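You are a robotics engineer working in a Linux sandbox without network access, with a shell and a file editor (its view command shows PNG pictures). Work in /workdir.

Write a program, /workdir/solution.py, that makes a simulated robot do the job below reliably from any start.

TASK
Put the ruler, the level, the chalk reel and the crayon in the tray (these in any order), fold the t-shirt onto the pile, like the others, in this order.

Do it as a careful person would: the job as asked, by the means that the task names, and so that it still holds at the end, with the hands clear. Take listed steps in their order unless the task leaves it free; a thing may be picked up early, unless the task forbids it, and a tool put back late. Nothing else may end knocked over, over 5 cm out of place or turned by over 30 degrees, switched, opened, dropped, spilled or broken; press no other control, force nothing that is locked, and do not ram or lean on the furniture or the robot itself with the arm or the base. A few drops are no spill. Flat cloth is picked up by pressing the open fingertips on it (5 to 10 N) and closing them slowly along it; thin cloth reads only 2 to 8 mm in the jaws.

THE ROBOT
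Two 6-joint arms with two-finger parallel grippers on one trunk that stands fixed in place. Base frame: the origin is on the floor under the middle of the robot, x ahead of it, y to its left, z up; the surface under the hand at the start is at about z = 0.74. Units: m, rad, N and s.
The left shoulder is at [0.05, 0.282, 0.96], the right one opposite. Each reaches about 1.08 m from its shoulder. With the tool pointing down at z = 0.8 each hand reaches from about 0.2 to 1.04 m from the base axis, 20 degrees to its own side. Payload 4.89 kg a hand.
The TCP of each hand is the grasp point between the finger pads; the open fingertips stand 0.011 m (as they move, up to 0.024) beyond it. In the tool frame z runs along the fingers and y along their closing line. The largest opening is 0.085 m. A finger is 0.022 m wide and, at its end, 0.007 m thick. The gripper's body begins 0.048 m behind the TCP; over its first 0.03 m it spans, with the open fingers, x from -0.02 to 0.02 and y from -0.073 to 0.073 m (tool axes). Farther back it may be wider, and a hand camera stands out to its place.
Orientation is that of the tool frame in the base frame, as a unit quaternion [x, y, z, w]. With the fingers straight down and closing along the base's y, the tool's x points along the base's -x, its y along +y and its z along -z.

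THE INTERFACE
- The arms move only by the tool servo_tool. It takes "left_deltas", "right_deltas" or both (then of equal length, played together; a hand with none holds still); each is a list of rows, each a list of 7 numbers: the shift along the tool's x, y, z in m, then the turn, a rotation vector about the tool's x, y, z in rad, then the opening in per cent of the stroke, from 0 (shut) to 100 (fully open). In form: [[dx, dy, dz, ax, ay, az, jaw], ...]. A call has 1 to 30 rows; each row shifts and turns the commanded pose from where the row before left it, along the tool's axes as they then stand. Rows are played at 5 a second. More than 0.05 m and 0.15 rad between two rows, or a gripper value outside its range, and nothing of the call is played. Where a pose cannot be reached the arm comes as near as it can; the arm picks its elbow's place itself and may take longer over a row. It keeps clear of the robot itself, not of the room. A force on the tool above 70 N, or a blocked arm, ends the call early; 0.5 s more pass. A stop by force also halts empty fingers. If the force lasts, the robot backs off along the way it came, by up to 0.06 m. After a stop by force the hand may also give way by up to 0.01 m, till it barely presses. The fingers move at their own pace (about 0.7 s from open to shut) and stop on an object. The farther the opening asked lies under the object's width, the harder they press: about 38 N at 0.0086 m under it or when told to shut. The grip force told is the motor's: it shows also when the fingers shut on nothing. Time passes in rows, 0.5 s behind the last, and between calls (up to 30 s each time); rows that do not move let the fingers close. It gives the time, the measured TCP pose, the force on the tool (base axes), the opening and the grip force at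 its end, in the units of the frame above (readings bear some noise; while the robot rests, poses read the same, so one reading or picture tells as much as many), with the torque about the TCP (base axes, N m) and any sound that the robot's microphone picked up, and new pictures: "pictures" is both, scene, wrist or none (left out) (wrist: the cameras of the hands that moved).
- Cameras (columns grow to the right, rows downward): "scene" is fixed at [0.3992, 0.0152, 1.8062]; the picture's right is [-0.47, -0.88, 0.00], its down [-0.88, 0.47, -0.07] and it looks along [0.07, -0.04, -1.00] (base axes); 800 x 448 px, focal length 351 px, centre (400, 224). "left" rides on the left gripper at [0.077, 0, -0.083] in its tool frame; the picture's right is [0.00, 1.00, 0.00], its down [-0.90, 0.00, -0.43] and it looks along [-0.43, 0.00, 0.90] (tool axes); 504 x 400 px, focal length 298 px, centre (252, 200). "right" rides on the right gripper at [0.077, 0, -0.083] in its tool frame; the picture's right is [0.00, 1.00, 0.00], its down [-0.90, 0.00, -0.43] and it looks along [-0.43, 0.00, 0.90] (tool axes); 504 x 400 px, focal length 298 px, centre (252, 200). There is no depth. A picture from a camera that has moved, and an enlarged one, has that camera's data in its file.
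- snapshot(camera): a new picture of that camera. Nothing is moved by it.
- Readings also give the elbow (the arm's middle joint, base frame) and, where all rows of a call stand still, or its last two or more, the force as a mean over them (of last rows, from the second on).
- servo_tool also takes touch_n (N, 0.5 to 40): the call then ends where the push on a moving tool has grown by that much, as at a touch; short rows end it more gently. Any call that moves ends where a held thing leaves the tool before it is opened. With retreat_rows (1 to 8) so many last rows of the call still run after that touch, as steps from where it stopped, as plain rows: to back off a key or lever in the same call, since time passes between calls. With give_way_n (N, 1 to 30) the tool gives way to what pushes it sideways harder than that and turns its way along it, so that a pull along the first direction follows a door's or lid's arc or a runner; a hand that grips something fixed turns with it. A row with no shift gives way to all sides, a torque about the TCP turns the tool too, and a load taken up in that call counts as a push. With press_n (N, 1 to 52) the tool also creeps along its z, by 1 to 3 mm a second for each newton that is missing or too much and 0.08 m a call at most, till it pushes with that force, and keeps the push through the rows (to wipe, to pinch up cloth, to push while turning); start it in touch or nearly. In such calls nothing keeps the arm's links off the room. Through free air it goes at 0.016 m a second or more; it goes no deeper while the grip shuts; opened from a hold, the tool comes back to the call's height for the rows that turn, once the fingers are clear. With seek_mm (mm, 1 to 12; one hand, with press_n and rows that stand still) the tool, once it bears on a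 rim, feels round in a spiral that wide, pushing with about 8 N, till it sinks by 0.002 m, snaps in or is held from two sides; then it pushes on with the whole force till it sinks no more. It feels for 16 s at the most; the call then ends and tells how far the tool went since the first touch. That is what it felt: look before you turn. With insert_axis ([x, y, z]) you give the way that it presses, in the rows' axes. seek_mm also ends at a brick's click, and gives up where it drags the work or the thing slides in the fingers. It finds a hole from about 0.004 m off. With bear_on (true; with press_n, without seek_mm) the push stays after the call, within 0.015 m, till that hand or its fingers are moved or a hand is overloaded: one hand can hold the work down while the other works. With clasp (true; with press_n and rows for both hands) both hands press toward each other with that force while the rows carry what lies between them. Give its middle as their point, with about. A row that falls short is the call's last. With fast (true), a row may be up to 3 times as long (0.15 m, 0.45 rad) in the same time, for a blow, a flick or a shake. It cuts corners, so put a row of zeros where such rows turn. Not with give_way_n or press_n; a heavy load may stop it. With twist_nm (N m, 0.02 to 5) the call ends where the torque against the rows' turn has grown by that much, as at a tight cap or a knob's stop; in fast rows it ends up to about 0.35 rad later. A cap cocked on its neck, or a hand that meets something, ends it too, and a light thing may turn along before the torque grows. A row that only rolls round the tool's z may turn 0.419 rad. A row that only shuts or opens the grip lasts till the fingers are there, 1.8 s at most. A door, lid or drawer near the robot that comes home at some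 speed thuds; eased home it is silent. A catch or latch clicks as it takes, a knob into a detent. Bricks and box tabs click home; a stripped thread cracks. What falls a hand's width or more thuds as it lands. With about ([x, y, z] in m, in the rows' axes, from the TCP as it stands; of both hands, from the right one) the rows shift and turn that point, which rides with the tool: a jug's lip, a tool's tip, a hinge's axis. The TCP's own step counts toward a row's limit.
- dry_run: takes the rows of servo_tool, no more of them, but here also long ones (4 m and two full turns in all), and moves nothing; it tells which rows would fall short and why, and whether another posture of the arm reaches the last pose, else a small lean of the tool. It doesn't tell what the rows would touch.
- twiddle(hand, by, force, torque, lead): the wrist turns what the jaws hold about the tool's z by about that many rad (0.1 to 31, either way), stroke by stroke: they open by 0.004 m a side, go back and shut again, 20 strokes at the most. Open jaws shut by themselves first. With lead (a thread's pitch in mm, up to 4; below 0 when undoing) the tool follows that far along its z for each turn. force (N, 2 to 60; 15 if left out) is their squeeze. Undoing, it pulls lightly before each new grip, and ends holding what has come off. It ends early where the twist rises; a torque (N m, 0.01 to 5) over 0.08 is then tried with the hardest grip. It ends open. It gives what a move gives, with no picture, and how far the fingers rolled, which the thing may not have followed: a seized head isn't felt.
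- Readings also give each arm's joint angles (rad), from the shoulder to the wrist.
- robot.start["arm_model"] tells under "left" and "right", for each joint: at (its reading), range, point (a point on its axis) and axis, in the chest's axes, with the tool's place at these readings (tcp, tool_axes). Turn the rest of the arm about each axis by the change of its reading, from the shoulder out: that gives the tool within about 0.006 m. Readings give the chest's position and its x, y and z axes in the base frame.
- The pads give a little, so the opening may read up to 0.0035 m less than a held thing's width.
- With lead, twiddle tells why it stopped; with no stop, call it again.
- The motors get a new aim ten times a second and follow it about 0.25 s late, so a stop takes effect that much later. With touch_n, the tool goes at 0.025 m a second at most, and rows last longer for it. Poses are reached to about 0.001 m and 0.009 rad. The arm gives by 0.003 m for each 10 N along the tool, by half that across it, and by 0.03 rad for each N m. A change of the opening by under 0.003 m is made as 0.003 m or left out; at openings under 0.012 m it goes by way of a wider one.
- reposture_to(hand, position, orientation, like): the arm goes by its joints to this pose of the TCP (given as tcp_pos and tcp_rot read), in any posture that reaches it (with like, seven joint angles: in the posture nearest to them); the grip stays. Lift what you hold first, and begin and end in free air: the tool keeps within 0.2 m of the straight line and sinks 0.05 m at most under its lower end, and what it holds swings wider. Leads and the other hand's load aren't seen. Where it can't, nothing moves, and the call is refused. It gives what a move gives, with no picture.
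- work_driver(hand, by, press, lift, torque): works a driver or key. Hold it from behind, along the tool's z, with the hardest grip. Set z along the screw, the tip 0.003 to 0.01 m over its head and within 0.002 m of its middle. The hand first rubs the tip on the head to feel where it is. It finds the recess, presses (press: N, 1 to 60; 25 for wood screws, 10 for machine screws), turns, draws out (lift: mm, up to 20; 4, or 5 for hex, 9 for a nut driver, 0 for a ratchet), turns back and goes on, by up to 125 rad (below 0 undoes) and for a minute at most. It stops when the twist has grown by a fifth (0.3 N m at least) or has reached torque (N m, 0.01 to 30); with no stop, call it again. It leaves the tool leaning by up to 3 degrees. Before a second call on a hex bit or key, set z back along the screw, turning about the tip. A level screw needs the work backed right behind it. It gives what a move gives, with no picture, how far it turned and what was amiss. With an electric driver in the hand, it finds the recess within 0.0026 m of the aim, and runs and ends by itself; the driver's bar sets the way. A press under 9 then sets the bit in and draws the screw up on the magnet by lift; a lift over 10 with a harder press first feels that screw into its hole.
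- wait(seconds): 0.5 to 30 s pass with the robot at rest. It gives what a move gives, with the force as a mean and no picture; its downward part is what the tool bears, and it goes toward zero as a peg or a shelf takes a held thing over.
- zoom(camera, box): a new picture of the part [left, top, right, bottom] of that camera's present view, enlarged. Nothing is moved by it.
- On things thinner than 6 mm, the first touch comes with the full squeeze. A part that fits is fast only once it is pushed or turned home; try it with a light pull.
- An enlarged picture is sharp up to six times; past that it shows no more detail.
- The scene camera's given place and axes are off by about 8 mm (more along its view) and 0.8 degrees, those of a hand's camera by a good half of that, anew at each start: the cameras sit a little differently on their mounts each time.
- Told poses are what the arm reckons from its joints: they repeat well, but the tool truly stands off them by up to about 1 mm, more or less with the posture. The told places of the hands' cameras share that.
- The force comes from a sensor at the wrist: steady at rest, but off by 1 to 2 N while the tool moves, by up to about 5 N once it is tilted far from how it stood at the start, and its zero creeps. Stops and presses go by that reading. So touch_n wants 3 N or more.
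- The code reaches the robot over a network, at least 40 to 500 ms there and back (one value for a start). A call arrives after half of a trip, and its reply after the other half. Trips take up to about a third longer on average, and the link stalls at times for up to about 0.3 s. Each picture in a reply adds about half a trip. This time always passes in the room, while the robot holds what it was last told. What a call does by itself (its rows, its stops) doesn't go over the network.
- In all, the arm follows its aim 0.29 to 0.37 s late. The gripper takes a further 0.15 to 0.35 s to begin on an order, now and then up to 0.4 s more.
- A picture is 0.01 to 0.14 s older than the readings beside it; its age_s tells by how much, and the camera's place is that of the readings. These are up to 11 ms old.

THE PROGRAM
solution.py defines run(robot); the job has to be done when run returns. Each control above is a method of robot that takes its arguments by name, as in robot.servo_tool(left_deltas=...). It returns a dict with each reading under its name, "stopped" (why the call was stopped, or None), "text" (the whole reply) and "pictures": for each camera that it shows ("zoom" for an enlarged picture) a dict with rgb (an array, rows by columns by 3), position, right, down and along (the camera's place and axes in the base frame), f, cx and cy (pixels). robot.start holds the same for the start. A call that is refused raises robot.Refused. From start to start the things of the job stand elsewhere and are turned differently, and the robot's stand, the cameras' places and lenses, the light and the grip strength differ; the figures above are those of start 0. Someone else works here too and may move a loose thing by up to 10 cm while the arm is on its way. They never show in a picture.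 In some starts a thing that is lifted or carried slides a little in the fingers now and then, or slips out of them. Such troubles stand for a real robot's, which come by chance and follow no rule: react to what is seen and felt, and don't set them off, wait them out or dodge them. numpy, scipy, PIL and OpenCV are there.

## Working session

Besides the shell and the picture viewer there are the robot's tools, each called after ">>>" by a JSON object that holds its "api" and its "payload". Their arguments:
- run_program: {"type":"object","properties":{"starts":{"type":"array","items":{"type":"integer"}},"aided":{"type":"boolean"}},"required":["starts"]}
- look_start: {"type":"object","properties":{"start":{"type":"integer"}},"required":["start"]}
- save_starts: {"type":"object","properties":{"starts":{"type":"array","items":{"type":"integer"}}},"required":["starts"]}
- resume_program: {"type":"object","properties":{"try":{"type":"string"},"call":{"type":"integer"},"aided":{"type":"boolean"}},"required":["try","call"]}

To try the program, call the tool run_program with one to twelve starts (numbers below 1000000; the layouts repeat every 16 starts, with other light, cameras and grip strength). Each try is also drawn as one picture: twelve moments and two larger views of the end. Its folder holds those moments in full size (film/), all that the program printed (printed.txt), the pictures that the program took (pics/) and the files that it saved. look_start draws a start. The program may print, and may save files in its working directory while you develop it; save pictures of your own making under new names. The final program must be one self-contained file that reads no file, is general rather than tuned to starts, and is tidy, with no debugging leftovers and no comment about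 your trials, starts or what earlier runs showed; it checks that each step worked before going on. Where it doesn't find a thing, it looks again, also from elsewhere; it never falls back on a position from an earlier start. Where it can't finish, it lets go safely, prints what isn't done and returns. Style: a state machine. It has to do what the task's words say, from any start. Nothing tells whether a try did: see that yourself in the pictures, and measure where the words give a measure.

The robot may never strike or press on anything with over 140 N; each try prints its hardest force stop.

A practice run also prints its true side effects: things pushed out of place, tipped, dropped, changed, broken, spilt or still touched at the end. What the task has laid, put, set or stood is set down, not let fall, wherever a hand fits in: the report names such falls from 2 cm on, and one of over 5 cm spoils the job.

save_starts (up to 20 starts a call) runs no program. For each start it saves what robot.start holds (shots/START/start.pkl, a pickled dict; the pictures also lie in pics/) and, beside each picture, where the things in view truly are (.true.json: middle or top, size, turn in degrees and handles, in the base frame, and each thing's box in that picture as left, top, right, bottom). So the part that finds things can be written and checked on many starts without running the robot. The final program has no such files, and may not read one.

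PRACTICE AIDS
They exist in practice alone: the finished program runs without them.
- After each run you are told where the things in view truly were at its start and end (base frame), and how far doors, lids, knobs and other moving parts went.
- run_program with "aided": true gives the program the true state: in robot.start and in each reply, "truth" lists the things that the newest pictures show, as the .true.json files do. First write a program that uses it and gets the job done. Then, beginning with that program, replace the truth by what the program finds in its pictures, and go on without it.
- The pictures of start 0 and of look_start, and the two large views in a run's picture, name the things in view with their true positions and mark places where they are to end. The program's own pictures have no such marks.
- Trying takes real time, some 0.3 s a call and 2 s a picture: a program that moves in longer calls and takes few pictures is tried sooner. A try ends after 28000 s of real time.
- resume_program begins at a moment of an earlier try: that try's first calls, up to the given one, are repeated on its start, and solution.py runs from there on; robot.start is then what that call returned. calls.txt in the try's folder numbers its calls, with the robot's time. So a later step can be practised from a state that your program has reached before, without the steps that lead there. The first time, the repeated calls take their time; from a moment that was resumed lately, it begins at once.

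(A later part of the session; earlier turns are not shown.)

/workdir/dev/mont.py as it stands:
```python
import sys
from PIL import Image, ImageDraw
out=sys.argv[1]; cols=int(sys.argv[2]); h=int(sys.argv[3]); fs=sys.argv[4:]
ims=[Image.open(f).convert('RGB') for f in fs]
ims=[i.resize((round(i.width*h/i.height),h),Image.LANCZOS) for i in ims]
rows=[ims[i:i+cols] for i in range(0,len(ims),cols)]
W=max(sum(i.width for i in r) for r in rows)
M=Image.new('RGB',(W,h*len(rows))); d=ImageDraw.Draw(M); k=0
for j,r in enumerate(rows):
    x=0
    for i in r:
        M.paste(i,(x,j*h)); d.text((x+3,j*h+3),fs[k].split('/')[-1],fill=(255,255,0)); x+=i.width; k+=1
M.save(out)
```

```bash
cd /workdir; for s in 12 15 0 11 4 8; do echo == $s; grep -h "pinch\|SHORT\|corners in\|stopped" runs/006_start$s/log.txt | sed 's/F=\[[^]]*\]//g'; grep "T half" runs/006_start$s/log.txt | cut -c1-330; done; cd runs;  python3 ../dev/mont.py /workdir/v/m.png 5 270 $(for s in 12 15 0 11 4 8; do ls 006_start$s/pics/*right.png | sed -n '3,6p'; ls 006_start$s/pics/*right.png | tail -2 | head -1; done)
```

```text
== 12
[3 186s t=13.5] pinch  l:[0.547, 0.004, 0.766]  o=0.0045 g=3.4 r:[0.569, -0.446, 0.766]  o=0.0035 g=6.6
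[11 507s t=41.3] pinch  l:[0.622, -0.078, 0.768]  o=0.008 g=6.7 r:[0.364, -0.09, 0.768]  o=0.007 g=21.6
corners in G [[-0.009, 0.151], [0.003, -0.11], [0.321, -0.118], [0.32, 0.147]]
[24 949s t=67.4] pinch  r:[0.515, -0.312, 0.772]  o=0.0064 g=24.1
   T half {'centre': [0.492, -0.222, 0.746], 'corners': [[0.333, 0.012, 0.745], [0.344, -0.472, 0.741], [0.588, -0.524, 0.751], [0.644, 0.029, 0.742]], 'top_z': 0.771, 'own_corners': [[0.644, 0.029, 0.742], [0.636, -0.45, 0.741], [0.59, -0.478, 0.741], [0.557, 0.028, 0.744]], 'lies_open': 0.51, 'neck': [0.664, -0.204, 0.746]}
== 15
[3 195s t=12.7] pinch  l:[0.546, -0.096, 0.768]  o=0.0033 g=9.2 r:[0.571, -0.545, 0.766]  o=0.004 g=7.6
[11 549s t=40.2] pinch  l:[0.621, -0.176, 0.77]  o=0.0079 g=14.2 r:[0.364, -0.188, 0.768]  o=0.0068 g=16.6
corners in G [[-0.007, 0.205], [0.015, -0.053], [0.324, -0.069], [0.315, 0.213]]
[24 851s t=65.1] pinch  r:[0.512, -0.358, 0.772]  o=0.0099 g=28.4
   T half {'centre': [0.494, -0.323, 0.747], 'corners': [[0.335, -0.088, 0.745], [0.351, -0.578, 0.752], [0.64, -0.563, 0.742], [0.647, -0.071, 0.742]], 'top_z': 0.772, 'own_corners': [[0.647, -0.071, 0.742], [0.64, -0.563, 0.742], [0.559, -0.57, 0.741], [0.562, -0.1, 0.745]], 'lies_open': 0.51, 'neck': [0.668, -0.301, 0.745]}
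== 0
[3 182s t=13.2] pinch  l:[0.696, -0.097, 0.766]  o=0.0035 g=4.8 r:[0.719, -0.546, 0.766]  o=0.0016 g=38.0
[11 440s t=39.6] pinch  l:[0.651, -0.183, 0.768]  o=0.0072 g=31.7 r:[0.394, -0.196, 0.768]  o=0.0072 g=29.3
   SHORT 0.01 : [[1.0, 0.0, -0.0001], [0.0, 1.0, 0.0001], [0.0001, -0.0001, 1.0]]
corners in G [[-0.009, 0.202], [-0.003, -0.049], [0.323, -0.068], [0.317, 0.207]]
[24 941s t=73.3] pinch  r:[0.541, -0.363, 0.771]  o=0.008 g=10.5
[32 1108s t=90.8] pinch  r:[0.403, -0.571, 0.771]  o=0.0083 g=29.3
corners in P [[-0.069, 0.294], [0.008, 0.079], [0.318, 0.143], [0.242, 0.398]]
[39 1421s t=121.2] pinch  r:[0.625, -0.602, 0.772]  o=0.0067 g=12.4
corners in P [[0.018, 0.072], [0.328, 0.011], [0.353, 0.275], [0.026, 0.293]]
[46 1676s t=147.3] pinch  r:[0.53, -0.699, 0.791]  o=0.0067 g=29.9
   T half {'centre': [0.518, -0.33, 0.747], 'corners': [[0.362, -0.094, 0.743], [0.376, -0.576, 0.741], [0.623, -0.613, 0.76], [0.675, -0.082, 0.742]], 'top_z': 0.768, 'own_corners': [[0.675, -0.082, 0.742], [0.634, -0.553, 0.742], [0.597, -0.572, 0.741], [0.585, -0.083, 0.742]], 'lies_open': 0.51, 'neck': [0.692, -0.315, 0.745]
== 11
[3 221s t=12.8] pinch  l:[0.546, -0.146, 0.767]  o=0.0028 g=14.5 r:[0.57, -0.595, 0.766]  o=0.0016 g=43.6
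[11 475s t=39.3] pinch  l:[0.624, -0.225, 0.768]  o=0.0064 g=18.4 r:[0.363, -0.24, 0.768]  o=0.0068 g=14.9
corners in G [[-0.007, 0.204], [0.012, -0.056], [0.324, -0.076], [0.318, 0.209]]
[24 753s t=63.7] pinch  r:[0.514, -0.413, 0.774]  o=0.0108 g=38.6
   T half {'centre': [0.49, -0.375, 0.746], 'corners': [[0.33, -0.139, 0.757], [0.346, -0.624, 0.741], [0.594, -0.661, 0.747], [0.645, -0.128, 0.742]], 'top_z': 0.772, 'own_corners': [[0.645, -0.128, 0.742], [0.617, -0.585, 0.741], [0.556, -0.63, 0.741], [0.551, -0.094, 0.741]], 'lies_open': 0.52, 'neck': [0.664, -0.357, 0.742]}
== 4
[3 195s t=13.3] pinch  l:[0.646, 0.004, 0.767]  o=0.0036 g=6.4 r:[0.669, -0.446, 0.766]  o=0.0036 g=5.0
[11 540s t=42.9] pinch  l:[0.626, -0.081, 0.77]  o=0.0076 g=24.9 r:[0.364, -0.095, 0.768]  o=0.0083 g=9.6
corners in G [[-0.003, 0.16], [-0.004, -0.108], [0.317, -0.119], [0.329, 0.175]]
[24 842s t=70.0] pinch  r:[0.514, -0.316, 0.771]  o=0.0097 g=27.0
[32 1048s t=86.8] pinch  r:[0.353, -0.471, 0.772]  o=0.0122 g=25.1
corners in P [[-0.072, 0.262], [0.015, 0.067], [0.311, 0.143], [0.227, 0.402]]
[39 1216s t=104.0] pinch  r:[0.566, -0.499, 0.773]  o=0.0086 g=22.2
corners in P [[0.035, 0.054], [0.338, 0.008], [0.359, 0.25], [0.024, 0.257]]
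[46 1402s t=122.0] pinch  r:[0.493, -0.605, 0.796]  o=0.0115 g=25.1
   T half {'centre': [0.494, -0.23, 0.747], 'corners': [[0.327, 0.009, 0.751], [0.345, -0.478, 0.742], [0.593, -0.517, 0.753], [0.635, 0.011, 0.746]], 'top_z': 0.765, 'own_corners': [[0.624, 0.008, 0.742], [0.62, -0.475, 0.742], [0.571, -0.465, 0.741], [0.523, 0.011, 0.741]], 'lies_open': 0.5, 'neck': [0.666, -0.218, 0.745]}
== 8
[3 206s t=13.5] pinch  l:[0.646, 0.004, 0.767]  o=0.0035 g=6.3 r:[0.67, -0.446, 0.766]  o=0.0035 g=6.0
[11 523s t=41.2] pinch  l:[0.623, -0.083, 0.768]  o=0.008 g=15.8 r:[0.364, -0.095, 0.768]  o=0.0084 g=12.8
   SHORT 0.008 : [[1.0, 0.0, 0.0], [0.0, 1.0, 0.0], [0.0, 0.0, 1.0]]
corners in G [[-0.006, 0.158], [0.006, -0.103], [0.313, -0.119], [0.32, 0.16]]
[24 868s t=68.2] pinch  r:[0.454, -0.317, 0.772]  o=0.0109 g=28.8
   T half {'centre': [0.491, -0.225, 0.747], 'corners': [[0.334, 0.009, 0.757], [0.347, -0.475, 0.741], [0.592, -0.513, 0.754], [0.642, 0.025, 0.742]], 'top_z': 0.766, 'own_corners': [[0.642, 0.025, 0.742], [0.632, -0.467, 0.743], [0.576, -0.464, 0.741], [0.528, 0.032, 0.741]], 'lies_open': 0.5, 'neck': [0.665, -0.209, 0.745]}
```

View /workdir/v/m.png

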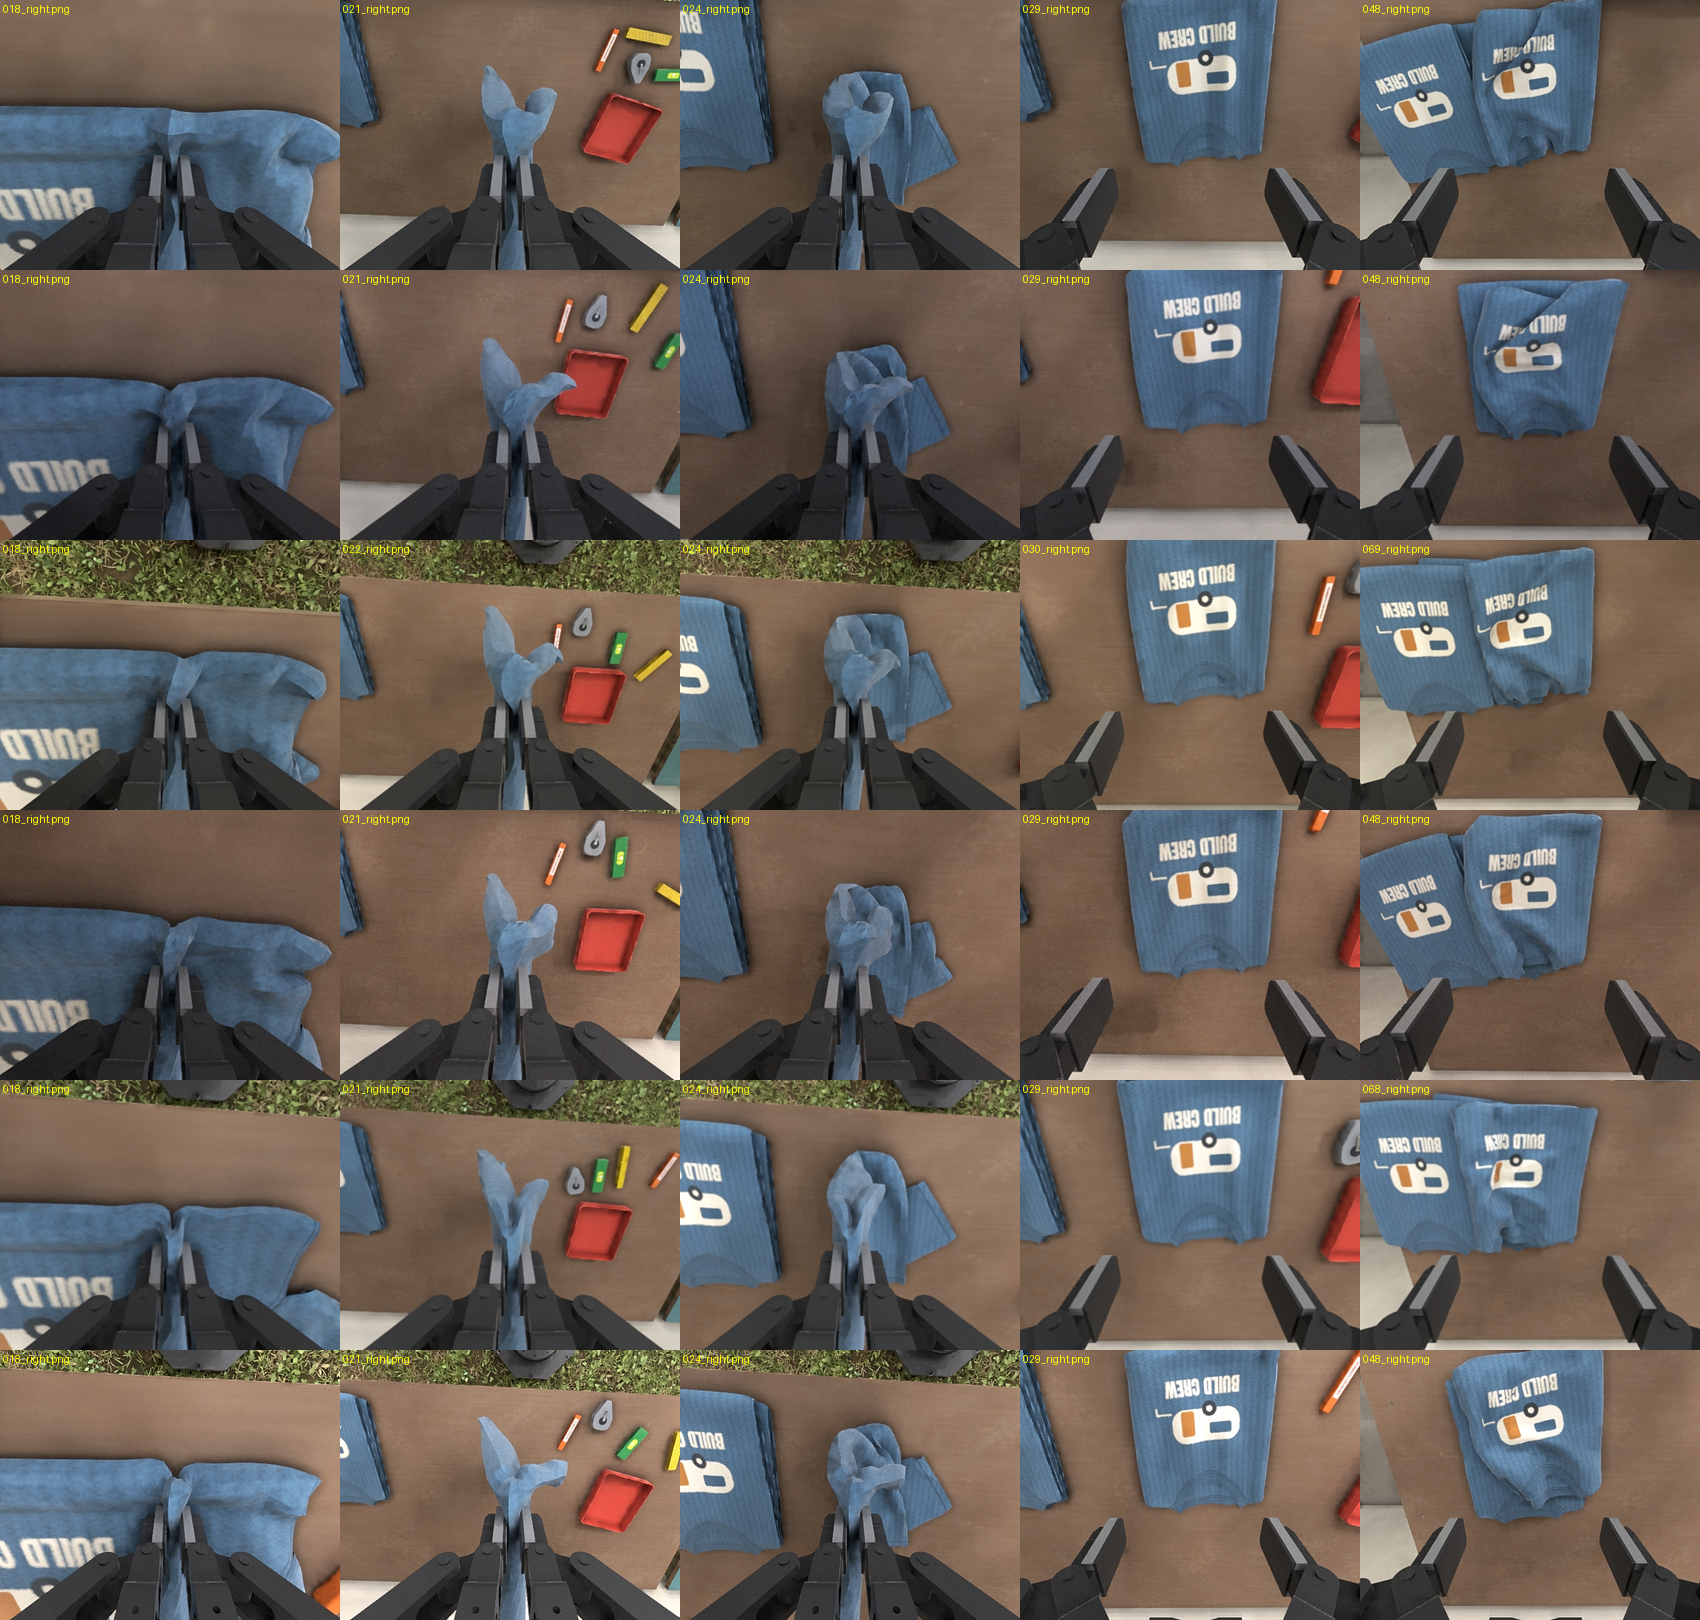

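```bash
cd /workdir/runs; python3 ../dev/mont.py /workdir/v/m.png 5 270 $(ls 006_start15/pics/*left.png | tail -3) $(ls 006_start15/pics/*right.png | tail -2) $(ls 006_start12/pics/*left.png | tail -3) $(ls 006_start12/pics/*right.png | tail -4 | head -2) $(ls 006_start4/pics/*right.png | tail -5) $(ls 006_start0/pics/*right.png | tail -5) 
```

```text
(no output)
```

View /workdir/v/m.png

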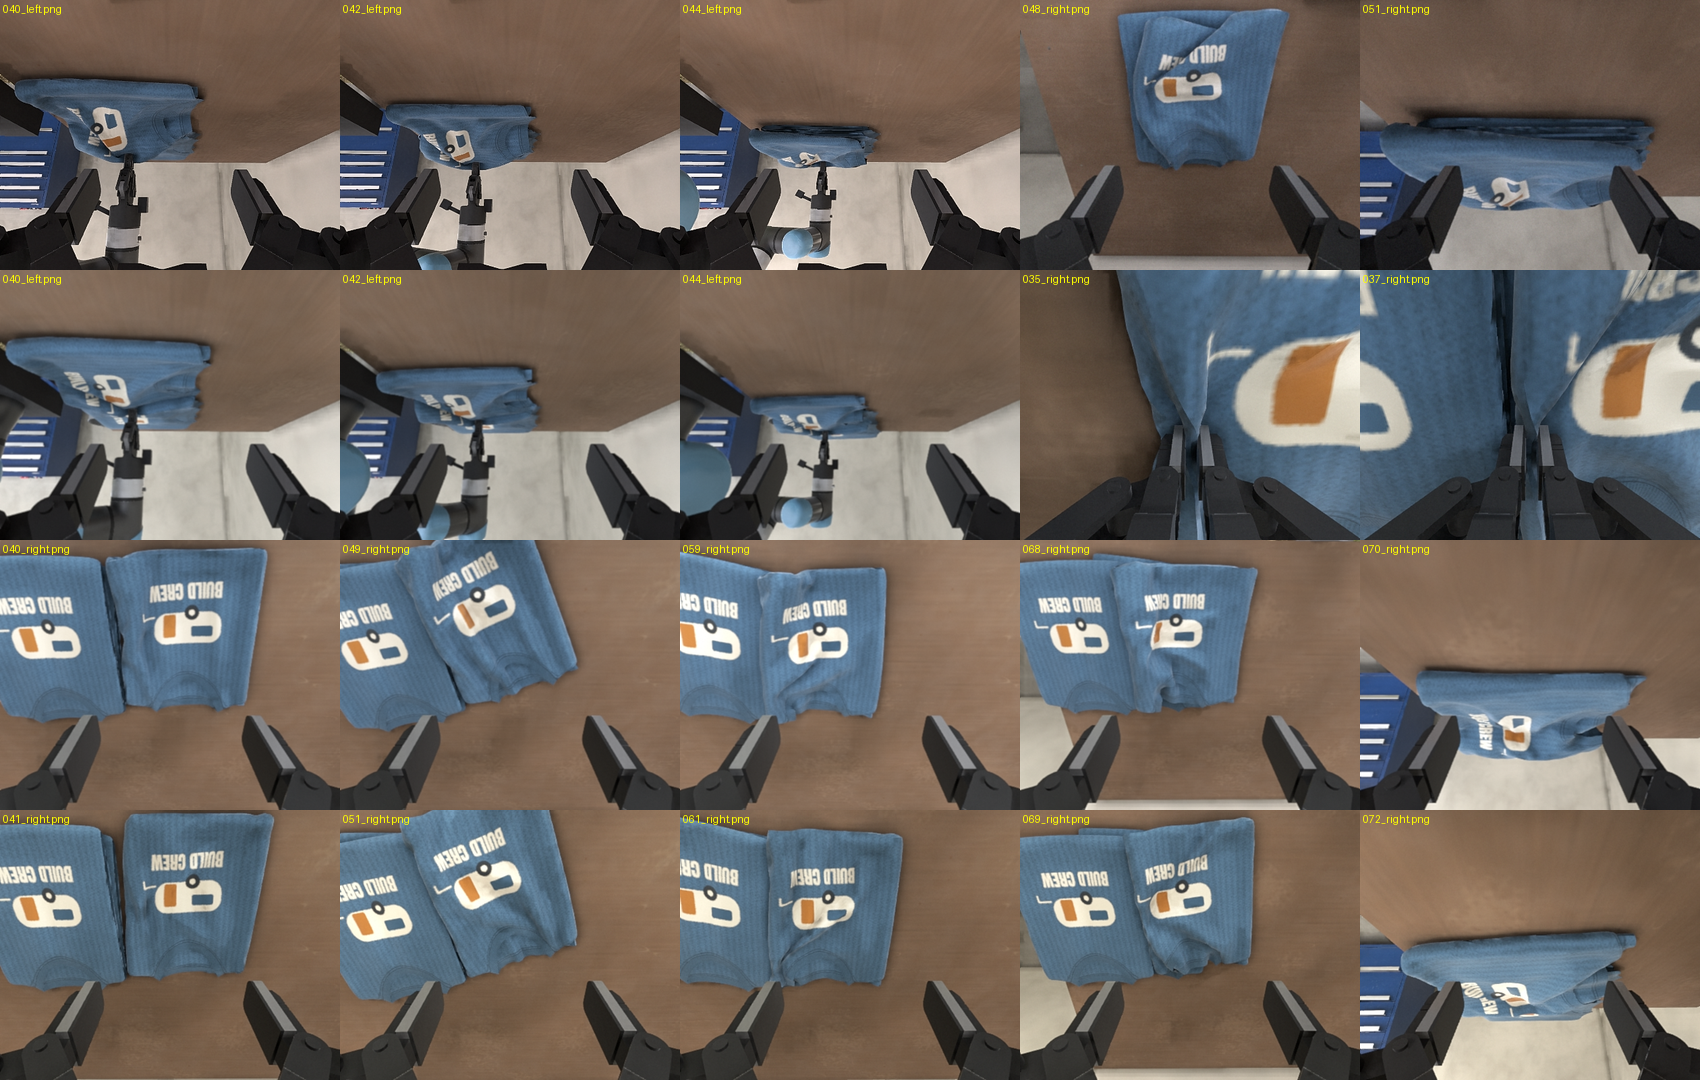

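```bash
cd /workdir; ls; ls runs | tail -30; cat dev/lib0.py; cat dev/e4.py
```

```text
dev
pics
runs
shots
solution.py
start0
v
002_start1
003_start1
004_start0
004_start1
004_start12
004_start15
005_start0
005_start11
005_start12
005_start15
005_start4
005_start8
006_start0
006_start11
006_start12
006_start15
006_start4
006_start8
import time, pickle, os, re
import numpy as np, cv2
from scipy.spatial.transform import Rotation as Rot
DOWN=np.diag([-1.,1,-1])
rad=np.radians
def startno():
    m=re.search(r'start(\d+)',os.getcwd()); return int(m.group(1)) if m else int(os.environ.get('STARTNO',0))
def say(*a):
    with open('log.txt','a') as f: print(*a,file=f)
def tool(yaw=0,tilt=0,tdir=0):
    ax=np.array([np.sin(rad(tdir)),-np.cos(rad(tdir)),0])
    return Rot.from_rotvec(ax*rad(tilt)).as_matrix()@Rot.from_rotvec([0,0,rad(yaw)]).as_matrix()@DOWN
class Bot:
    def __init__(s,robot):
        s.r=robot; s.last=robot.start; s.t0=time.time(); s.n=0; s.truth={}; s.note(robot.start)
        s.jaw={h:(100. if robot.start[h+'_opening']>0.08 else 0. if robot.start[h+'_grip_force']>2 else robot.start[h+'_opening']/0.00085) for h in('left','right')}
    def note(s,r):
        for t in r.get('truth') or []:
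            if 'centre' in t and not (t['name'].startswith('folded') and t['centre'][2]<0.76): s.truth[t['name']]=t
    def pose(s,h):
        return np.array(s.last[h+'_tcp_pos']),Rot.from_quat(s.last[h+'_tcp_rot']).as_matrix()
    def log(s,tag,hs=('left','right')):
        l=s.last
        say(f"[{s.n} {time.time()-s.t0:.0f}s t={l['time']}] {tag} {l['stopped'] or ''}",*[f"{h[0]}:{np.round(l[h+'_tcp_pos'],3).tolist()} F={l[h+'_force']} o={l[h+'_opening']} g={l[h+'_grip_force']}" for h in hs])
    def servo(s,**kw):
        s.n+=1; s.last=s.r.servo_tool(**kw); return s.last
    def go(s,step=0.04,tag='',**kw):
        ways={h:kw.pop(h) for h in('left','right') if h in kw}
        ways={h:(w if isinstance(w,list) else [w]) for h,w in ways.items()}
        cur={h:s.pose(h)+(s.jaw[h],) for h in ways}; rows={h:[] for h in ways}
        for k in range(len(next(iter(ways.values())))):
            tg={}
            for h in ways:
                w=list(ways[h][k])+[None,None]
                tg[h]=(cur[h][0] if w[0] is None else np.array(w[0],float),cur[h][1] if w[1] is None else w[1],cur[h][2] if w[2] is None else w[2])
            rv={h:Rot.from_matrix(cur[h][1].T@tg[h][1]).as_rotvec() for h in ways}
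            n=int(max(1,*[np.ceil(max(np.linalg.norm(tg[h][0]-cur[h][0])/step,np.linalg.norm(rv[h])/0.14)) for h in ways]))
            for h in ways:
                R=cur[h][1]; d=(tg[h][0]-cur[h][0])/n; dR=Rot.from_rotvec(rv[h]/n).as_matrix()
                for i in range(n):
                    rows[h].append([*map(float,R.T@d),*map(float,rv[h]/n),float(tg[h][2])]); R=R@dR
            cur=tg
        N=len(next(iter(rows.values())))
        for i in range(0,N,30):
            s.servo(**{h+'_deltas':rows[h][i:i+30] for h in ways},**kw)
            if s.last['stopped']: break
        for h in ways: s.jaw[h]=cur[h][2]
        s.log('go '+tag,ways)
        e=max(np.linalg.norm(s.pose(h)[0]-cur[h][0]) for h in ways)
        if e>0.008 and 'touch_n' not in kw: say('   SHORT',round(e,3),s.last['text'].split('chest axes')[-1].split('\n',1)[-1][:300])
        return s.last
    def snap(s,cam):
        s.n+=1; p=s.r.snapshot(camera=cam); s.note(p); return p['pictures'][cam]
    def shirt(s,tag=''):
        t=s.truth['blue t-shirt']; say('   T',tag,{k:v for k,v in t.items() if k not in('name','box')}); return t
    def pinch(s,hs,J=50,force=9,n=3):
        s.servo(**{h+'_deltas':[[0,0,0,0,0,0,J]]*5 for h in hs},press_n=force); s.log('press',hs)
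        steps=[*np.linspace(J,16,n+1)[1:].tolist(),0,0]
        s.servo(**{h+'_deltas':[[0,0,0,0,0,0,j] for j in steps] for h in hs},press_n=force)
        for h in hs: s.jaw[h]=0
        s.log('pinch',hs)
class Frame:
    def __init__(s,o,yaw):
        s.o=np.array(o,float); s.yaw=yaw; s.u=np.array([np.cos(rad(yaw)),np.sin(rad(yaw))]); s.v=np.array([-s.u[1],s.u[0]])
    def __call__(s,u,v,h):
        return np.r_[s.o+u*s.u+v*s.v,0.764+h]
    def inv(s,p):
        d=np.array(p)[...,:2]-s.o; return np.stack([d@s.u,d@s.v],-1)
def shirt_frame(t):
    c=np.array(t['own_corners'])[:,:2]; v=c[0]-c[1]
    return Frame((c[0]+c[1])/2,np.degrees(np.arctan2(-v[0],v[1])))
def reachy(h,p,yaw,j,least=0,tdir=None):
    d=np.array([p[0]-0.06,p[1]-(0.42 if h=='left' else -0.42)]); r=np.linalg.norm(d)
    t=float(np.clip((r-0.89+max(0,p[2]-0.85)*0.42)/0.0038,least,55))
    return p,tool(yaw,t,np.degrees(np.arctan2(d[1],d[0])) if tdir is None else tdir),j
def run(robot):
    b=Bot(robot); F=shirt_frame(b.shirt()); n=startno()
    P={12:dict(T='mid',th=0.05,J=50,f=10),15:dict(T='mid',th=0.09,J=65,f=10),0:dict(T='walk',J=50,f=15),11:dict(T='mid',th=0.05,J=65,f=7),4:dict(T='walk',J=80,f=10),8:dict(T='obl',th=0.055,J=65,f=15)}[n]
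    def both(ws,**kw): b.go(left=[w[0] for w in ws],right=[w[1] for w in ws],**kw)
    def grab(w,hs=('left','right'),dz=0.004,J=P['J'],f=P['f'],up=0.08):
        b.go(**{h:[(p+[0,0,up],R,J),(p+[0,0,dz],R,J)] for h,(p,R,j) in zip(hs,w)}); b.pinch(hs,J,f)
    def release(hs=('left','right'),up=0.08):
        b.go(**{h:[(None,None,28),(b.pose(h)[0]+[0,0,up],None,28)] for h in hs},step=0.03)
    def look(p,tag,R=tool()):
        b.go(left=([0.45,0.3,1.05],tool(-90),100),right=(p,R,100)); b.snap('right'); return b.shirt(tag)
    def mid(u,h,j,half=0.23,v=0):
        return reachy('left',F(u,v+half,h),F.yaw-90,j),reachy('right',F(u,v-half,h),F.yaw+90,j)
    uf=max(0.0,0.34-F.o[0])
    grab(mid(0.34,0,0,0.225),J=40,f=7,dz=0.003)
    both([mid(0.35,0.05,0),mid(uf+0.40,0.33,0)],step=0.04)
    both([mid(uf+0.32,0.27,0),mid(uf+0.06,0.03,0),mid(uf,0.01,0)],step=0.03)
    release(); t=look(F(uf+0.1,0,0.40),'half')
    G=Frame(F(uf,0,0)[:2],F.yaw); dv=0.05 if F.o[1]<-0.3 else 0
    def line(v,h,j,s=0.003):
        return reachy('left',G(0.29+s,v,h),G.yaw-180,j,tdir=-72),reachy('right',G(0.03-s,v,h),G.yaw,j)
    grab(line(0.14,0,0,0),dz=0.005); b.snap('right'); b.snap('left')
    rev=P.get('rev',0.27)
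    both([line(0.14,0.05,0),line(0.12+dv,0.51,0)],step=0.04); b.snap('right')
    both([line(0.09+dv,0.48,0),line(-0.14+dv,rev,0)],step=0.03); b.snap('right')
    both([line(0.0+dv,0.17,0),line(0.14+dv,0.02,0)],step=0.03)
    release(); t=look(G(0.14,dv,0.32),'sides')
    c=G.inv(np.array(t['corners'])); say('corners in G',np.round(c,3).tolist())
    vs=np.sort(c[:,1]); vr=np.clip(vs[:2].mean(),dv-0.2,dv-0.08); vl=dv+0.145; vm=(vl+vr)/2
    Pf=Frame(F.o+[0.444-0.268,-0.664+0.2385],1.0); Pf=Frame(Pf(-0.186,0,0)[:2],1.0)
    R=('right',); e=vr+0.025-vm
    def watch(): b.go(left=([Pf(0.17,0,0)[0]+0.1,Pf(0,0.55,0)[1],0.95],tool(-90,45,-90),100))
    if P['T'] in('mid','obl'):
        u=0.17 if P['T']=='mid' else 0.11; th=P['th']
        grab([(G(u,vr+0.025,0),tool(G.yaw),0)],R,0.012); b.snap('right')
        b.go(right=[(G(u,vr,0.03),tool(G.yaw),0),(Pf(u,0.24,0.03),tool(1),0),(Pf(u,0.15,th),tool(1),0)],step=0.03); b.snap('right'); watch(); b.snap('left')
        b.go(right=[(Pf(u,0.05,th),tool(1),0)],step=0.03); b.snap('left')
        b.go(right=[(Pf(u,e,0.05),tool(1),0)],step=0.03); b.snap('left'); release(R)
    if P['T']=='walk':
        grab([(G(0.17,vr+0.025,0),tool(G.yaw),0)],R,0.012); b.snap('right')
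        b.go(right=[(G(0.17,vr,0.015),tool(G.yaw),0),(Pf(0.17,0.19,0.015),tool(1),0)],step=0.03); release(R); look(Pf(0.12,0.25,0.32),'beside')
        grab([(Pf(0.05,0.195,0),tool(1),0)],R,0.012)
        b.go(right=[(Pf(0.05,0.18,0.06),tool(1),0),(Pf(0.05,0.10,0.05),tool(1),0)],step=0.03); release(R); t=look(Pf(0.12,0.25,0.32),'corner')
        c=Pf.inv(np.array(t['corners'])); say('corners in P',np.round(c,3).tolist()); q=c[np.argmax(c[:,0]-c[:,1])]+[-0.05,0.02]
        grab([(Pf(*q,0),tool(1),0)],R,0.02)
        b.go(right=[(Pf(q[0],q[1]-0.01,0.06),tool(1),0),(Pf(0.29,0.03,0.05),tool(1),0)],step=0.03); release(R); t=look(Pf(0.12,0.2,0.32),'corner')
        c=Pf.inv(np.array(t['corners'])); say('corners in P',np.round(c,3).tolist()); q=c[np.argsort(c[:,1])[:2]].mean(0)+[0,0.025]
        grab([(Pf(*q,0.04),tool(1),0)],R,0.012)
        b.go(right=[(Pf(q[0],q[1]-0.02,0.055),tool(1),0),(Pf(0.17,e,0.055),tool(1),0)],step=0.03); release(R)
    look(Pf(0.12,0,0.36),'end')
    b.go(right=(Pf(0.18,0.26,0.10),tool(-90,35,-90),100)); b.snap('right')
```

```bash
cd /workdir; cat dev/rect.py; cat dev/mont.py; cat dev/kin.py; cat dev/fake.py; cat shots/0/pics/*scene*.true.json
```

```text
import numpy as np, cv2, pickle, json
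def project(p, P):
    d=np.asarray(P,float)-p['position']
    z=d@p['along']
    return np.stack([p['cx']+p['f']*(d@p['right'])/z, p['cy']+p['f']*(d@p['down'])/z],-1)
def rect(p,z=0.742,x0=0.1,x1=1.2,y0=-1.1,y1=0.7,res=0.00125):
    xs=np.arange(x1,x0,-res); ys=np.arange(y1,y0,-res)
    X,Y=np.meshgrid(xs,ys,indexing='ij')
    uv=project(p,np.stack([X,Y,np.full_like(X,z)],-1)).astype(np.float32)-0.5
    im=cv2.remap(p['rgb'],uv[...,0],uv[...,1],cv2.INTER_CUBIC)
    return im
def grid(im,x1=1.2,y1=0.7,res=0.00125,step=0.1):
    im=im.copy()
    H,W=im.shape[:2]
    for x in np.arange(np.floor(x1/step)*step,x1-H*res,-step):
        r=int(round((x1-x)/res)); cv2.line(im,(0,r),(W,r),(255,255,0),1); cv2.putText(im,f'{x:.2f}',(0,r-2),0,0.4,(255,255,255))
    for y in np.arange(np.floor(y1/step)*step,y1-W*res,-step):
        c=int(round((y1-y)/res)); cv2.line(im,(c,0),(c,H),(255,255,0),1); cv2.putText(im,f'{y:.2f}',(c+2,12),0,0.4,(255,255,255))
    return im
if __name__=='__main__':
    import sys
    for s in sys.argv[1:]:
        st=pickle.load(open(f'shots/{s}/start.pkl','rb'))
        cv2.imwrite(f'v/rect{s}.png',grid(rect(st['pictures']['scene']))[...,::-1])
import sys
from PIL import Image, ImageDraw
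out=sys.argv[1]; cols=int(sys.argv[2]); h=int(sys.argv[3]); fs=sys.argv[4:]
ims=[Image.open(f).convert('RGB') for f in fs]
ims=[i.resize((round(i.width*h/i.height),h),Image.LANCZOS) for i in ims]
rows=[ims[i:i+cols] for i in range(0,len(ims),cols)]
W=max(sum(i.width for i in r) for r in rows)
M=Image.new('RGB',(W,h*len(rows))); d=ImageDraw.Draw(M); k=0
for j,r in enumerate(rows):
    x=0
    for i in r:
        M.paste(i,(x,j*h)); d.text((x+3,j*h+3),fs[k].split('/')[-1],fill=(255,255,0)); x+=i.width; k+=1
M.save(out)
import numpy as np, pickle
from scipy.spatial.transform import Rotation as Rot
st=pickle.load(open('/workdir/shots/0/start.pkl','rb'))
AM=st['arm_model']; CH=np.array([0,0,0.96])
def fk(hand,q,pts=False):
    m=AM[hand]; R=np.eye(3); t=np.zeros(3); P=[];A=[]
    for i in range(7):
        a=np.array(m['axis'][i]); p=np.array(m['point'][i])
        P.append(R@p+t+CH); A.append(R@a)
        if not a.any(): continue
        Ri=Rot.from_rotvec(a/np.linalg.norm(a)*(q[i]-m['at'][i])).as_matrix()
        t=R@(p-Ri@p)+t; R=R@Ri
    pos=R@np.array(m['tcp'])+t+CH; Rt=R@np.array(m['tool_axes']).T
    return (pos,Rt,np.array(P),np.array(A)) if pts else (pos,Rt)
def ik(hand,pos,R,q0=None,it=100):
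    m=AM[hand]; q=np.array(m['at'] if q0 is None else q0,float); rg=np.array(m['range'])
    for _ in range(it):
        p,Rt,P,A=fk(hand,q,True)
        e=np.r_[pos-p,0.3*Rot.from_matrix(R@Rt.T).as_rotvec()]
        if np.linalg.norm(e)<1e-4: break
        J=np.r_[np.cross(A,p-P).T,0.3*A.T]
        dq=J.T@np.linalg.solve(J@J.T+1e-4*np.eye(6),e)
        dq*=min(1,0.3/np.abs(dq).max())
        q=np.clip(q+dq,rg[:,0],rg[:,1])
    return q,np.linalg.norm(e)
DOWN=np.diag([-1.,1,-1])
def tool(yaw=0,tilt=0,tdir=0):
    ax=np.array([np.sin(tdir),-np.cos(tdir),0])
    return Rot.from_rotvec(ax*tilt).as_matrix()@Rot.from_rotvec([0,0,yaw]).as_matrix()@DOWN
if __name__=='__main__':
    for s in (1,5):
        t=pickle.load(open(f'/workdir/shots/{s}/start.pkl','rb'))
        print(fk('left',t['left_joint angles'])[0],t['left_tcp_pos'],fk('right',t['right_joint angles'])[0],t['right_tcp_pos'])
    for z in (0.75,0.9,1.05,1.2):
      for tilt in (0,10,20,30,45,60,75,90):
        ok=[];q=None
        for r in np.arange(0.6,1.15,0.01):
            q,e=ik('right',np.array([0.06+r,-0.42,z]),tool(0,np.radians(tilt),0),q)
            if e<1e-3: ok.append(r)
        print(z,tilt,round(max(ok),2),end=' | ')
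      print()

def caps(hand,q):
    pos,R,P,A=fk(hand,q,True); n=(P[1]-P[0]); n/=np.linalg.norm(n)
    elb=P[3]+n*0.131; w=(P[6]-P[5])/0.1; z=R[:,2]
    return [(P[0]-[0,0,.1],P[0]+[0,0,.02],.06,'base'),(P[1]-n*.1,P[1]+n*.02,.06,'sh'),(P[1],elb,.05,'up'),(P[3]+n*.02,P[3]+n*.14,.055,'elb'),(P[3],P[4],.038,'fore'),
      (P[4]-n*.02,P[4]+n*.12,.04,'w1'),(P[5]-w*.01,P[5]+w*.11,.04,'w2'),(P[6]-z*.02,P[6]+z*.1,.04,'w3'),(P[6]+z*.1,pos-z*.08,.04,'grip'),
      (pos-z*.04-R[:,1]*.05,pos-z*.04+R[:,1]*.05,.022,'fing'),(pos-z*.095+R[:,0]*.04,pos-z*.095+R[:,0]*.085,.022,'cam')]
def segd(a,b,c,d):
    t=np.linspace(0,1,25)[:,None]; p=a+t*(b-a); e=d-c; s=np.clip((p-c)@e/(e@e),0,1)
    return np.linalg.norm(p-c-s[:,None]*e,axis=1).min()
def clear(ql,qr):
    return min((round(float(segd(a[0],a[1],b[0],b[1])-a[2]-b[2]),3),a[3],b[3]) for a in caps('left',ql) for b in caps('right',qr))
def solve(hand,p,R):
    m=AM[hand]; q=np.array(m['at']); p0,R0=fk(hand,q); rv=Rot.from_matrix(R0.T@R).as_rotvec()
    for t in np.linspace(0.25,1,4):
        q,e=ik(hand,p0+t*(np.array(p)-p0),R0@Rot.from_rotvec(rv*t).as_matrix(),q,it=30)
    return q,e
def T(y=0,t=0,d=0): return tool(*np.radians([y,t,d]))
def pair(pl,Rl,pr,Rr):
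    ql,el=solve('left',pl,Rl); qr,er=solve('right',pr,Rr)
    return round(float(el),3),round(float(er),3),clear(ql,qr)
import sys, json, pickle, numpy as np, importlib.util, os
sys.path.insert(0,'/workdir/dev')
from kin import fk,ik,clear,caps,segd,Rot,AM
class Fake:
    class Refused(Exception): pass
    def __init__(s,n,verbose=True):
        s.start=pickle.load(open(f'/workdir/shots/{n}/start.pkl','rb')); T=[]
        for c in('scene','left','right'): T+=json.load(open(f'/workdir/shots/{n}/pics/000_{c}.true.json'))['things']
        s.start['truth']=T; s.q={h:np.array(s.start[h+'_joint angles']) for h in('left','right')}; s.t=0; s.n=0; s.v=verbose
        s.cmd={h:fk(h,s.q[h]) for h in s.q}; s.jaw={h:100 for h in s.q}; s.bad=[]
    def reply(s):
        r=dict(s.start); r['time']=round(s.t,1)
        for h in s.q:
            p,R=s.cmd[h]; r[h+'_tcp_pos']=list(np.round(p,4)); r[h+'_tcp_rot']=list(Rot.from_matrix(R).as_quat()); r[h+'_joint angles']=list(s.q[h])
            r[h+'_opening']=max(0.004,s.jaw[h]*0.00085); r[h+'_grip_force']=30. if s.jaw[h]==0 else 0.
        return r
    def snapshot(s,camera): return s.reply()
    def wait(s,seconds): s.t+=seconds; return s.reply()
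    def servo_tool(s,left_deltas=None,right_deltas=None,**kw):
        D={h:d for h,d in(('left',left_deltas),('right',right_deltas)) if d}; n=len(next(iter(D.values()))); s.n+=1
        assert n<=30; wc=(9,); we=(0,); lim=(9,)
        for i in range(n):
            for h in D:
                r=np.array(D[h][i]); k=3 if kw.get('fast') else 1; assert np.linalg.norm(r[:3])<=0.05*k and (np.linalg.norm(r[3:6])<=0.15*k or not r[:5].any()),r
                p,R=s.cmd[h]; p=p+R@r[:3]; R=R@Rot.from_rotvec(r[3:6]).as_matrix(); s.cmd[h]=(p,R); s.jaw[h]=r[6]
                s.q[h],e=ik(h,p,R,s.q[h],it=20); we=max(we,(round(float(e),3),h,i,np.round(p,2).tolist()))
                rg=np.array(AM[h]['range']); m=np.minimum(s.q[h]-rg[:,0],rg[:,1]-s.q[h]); m[2]=9; m[3]=min(m[3],s.q[h][3]-0.2)
                lim=min(lim,(round(float(m.min()),2),h,int(m.argmin()),i))
            if i%2==0 or i==n-1: wc=min(wc,clear(s.q['left'],s.q['right'])+(i,))
        s.t+=n*0.2+0.8
        if wc[0]<0.11 or we[0]>0.002 or lim[0]<0.08:
            s.bad.append(s.n)
            if s.v: print('  !! call',s.n,'clear',wc if wc[0]<0.11 else '', 'err',we if we[0]>0.002 else '','lim',lim if lim[0]<0.08 else '')
        return s.reply()
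if __name__=='__main__':
    spec=importlib.util.spec_from_file_location('sol','/workdir/solution.py'); m=importlib.util.module_from_spec(spec); spec.loader.exec_module(m)
    os.makedirs('/tmp/fake',exist_ok=True); os.chdir('/tmp/fake')
    for n in sys.argv[1:]:
        print('start',n); f=Fake(int(n)); m.run(f); print(' time',round(f.t),'calls',f.n)
{"time_s": 0.0, "things": [{"name": "ruler", "centre": [0.542, 0.306, 0.748], "size": [0.12, 0.016, 0.024], "yaw": -35.0, "tilt": 90, "foot_top_z": [0.74, 0.756], "box": [283, 233, 299, 274]}, {"name": "tray", "top": [0.662, 0.126, 0.744], "size": [0.158, 0.188], "yaw": 89.0}, {"name": "level", "centre": [0.49, 0.175, 0.749], "size": [0.1, 0.032, 0.018], "yaw": 1.0, "tilt": 0, "foot_top_z": [0.74, 0.758], "box": [326, 232, 350, 266]}, {"name": "chalk reel", "centre": [0.414, 0.048, 0.755], "size": [0.08, 0.052, 0.03], "yaw": -6.0, "tilt": 0, "foot_top_z": [0.74, 0.77], "box": [375, 238, 394, 265]}, {"name": "crayon", "centre": [0.479, -0.02, 0.748], "size": [0.11, 0.016, 0.016], "yaw": 0.0, "tilt": 0, "foot_top_z": [0.74, 0.756], "box": [386, 205, 407, 239]}, {"name": "blue t-shirt", "centre": [0.735, -0.319, 0.742], "corners": [[0.355, -0.09, 0.742], [0.381, -0.587, 0.742], [0.927, -0.682, 0.742], [0.888, 0.061, 0.742]], "top_z": 0.747, "own_corners": [[0.355, -0.09, 0.742], [0.381, -0.587, 0.742], [0.936, -0.671, 0.741], [0.898, 0.052, 0.742]], "lies_open": 1.0, "neck": [1.048, -0.303, 0.742], "box": [312, 3, 573, 247]}, {"name": "tray", "centre": [0.662, 0.126, 0.76], "size": [0.17, 0.2, 0.04], "yaw": -91.0, "tilt": 0, "foot_top_z": [0.74, 0.78], "box": [286, 149, 365, 232]}]}
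```

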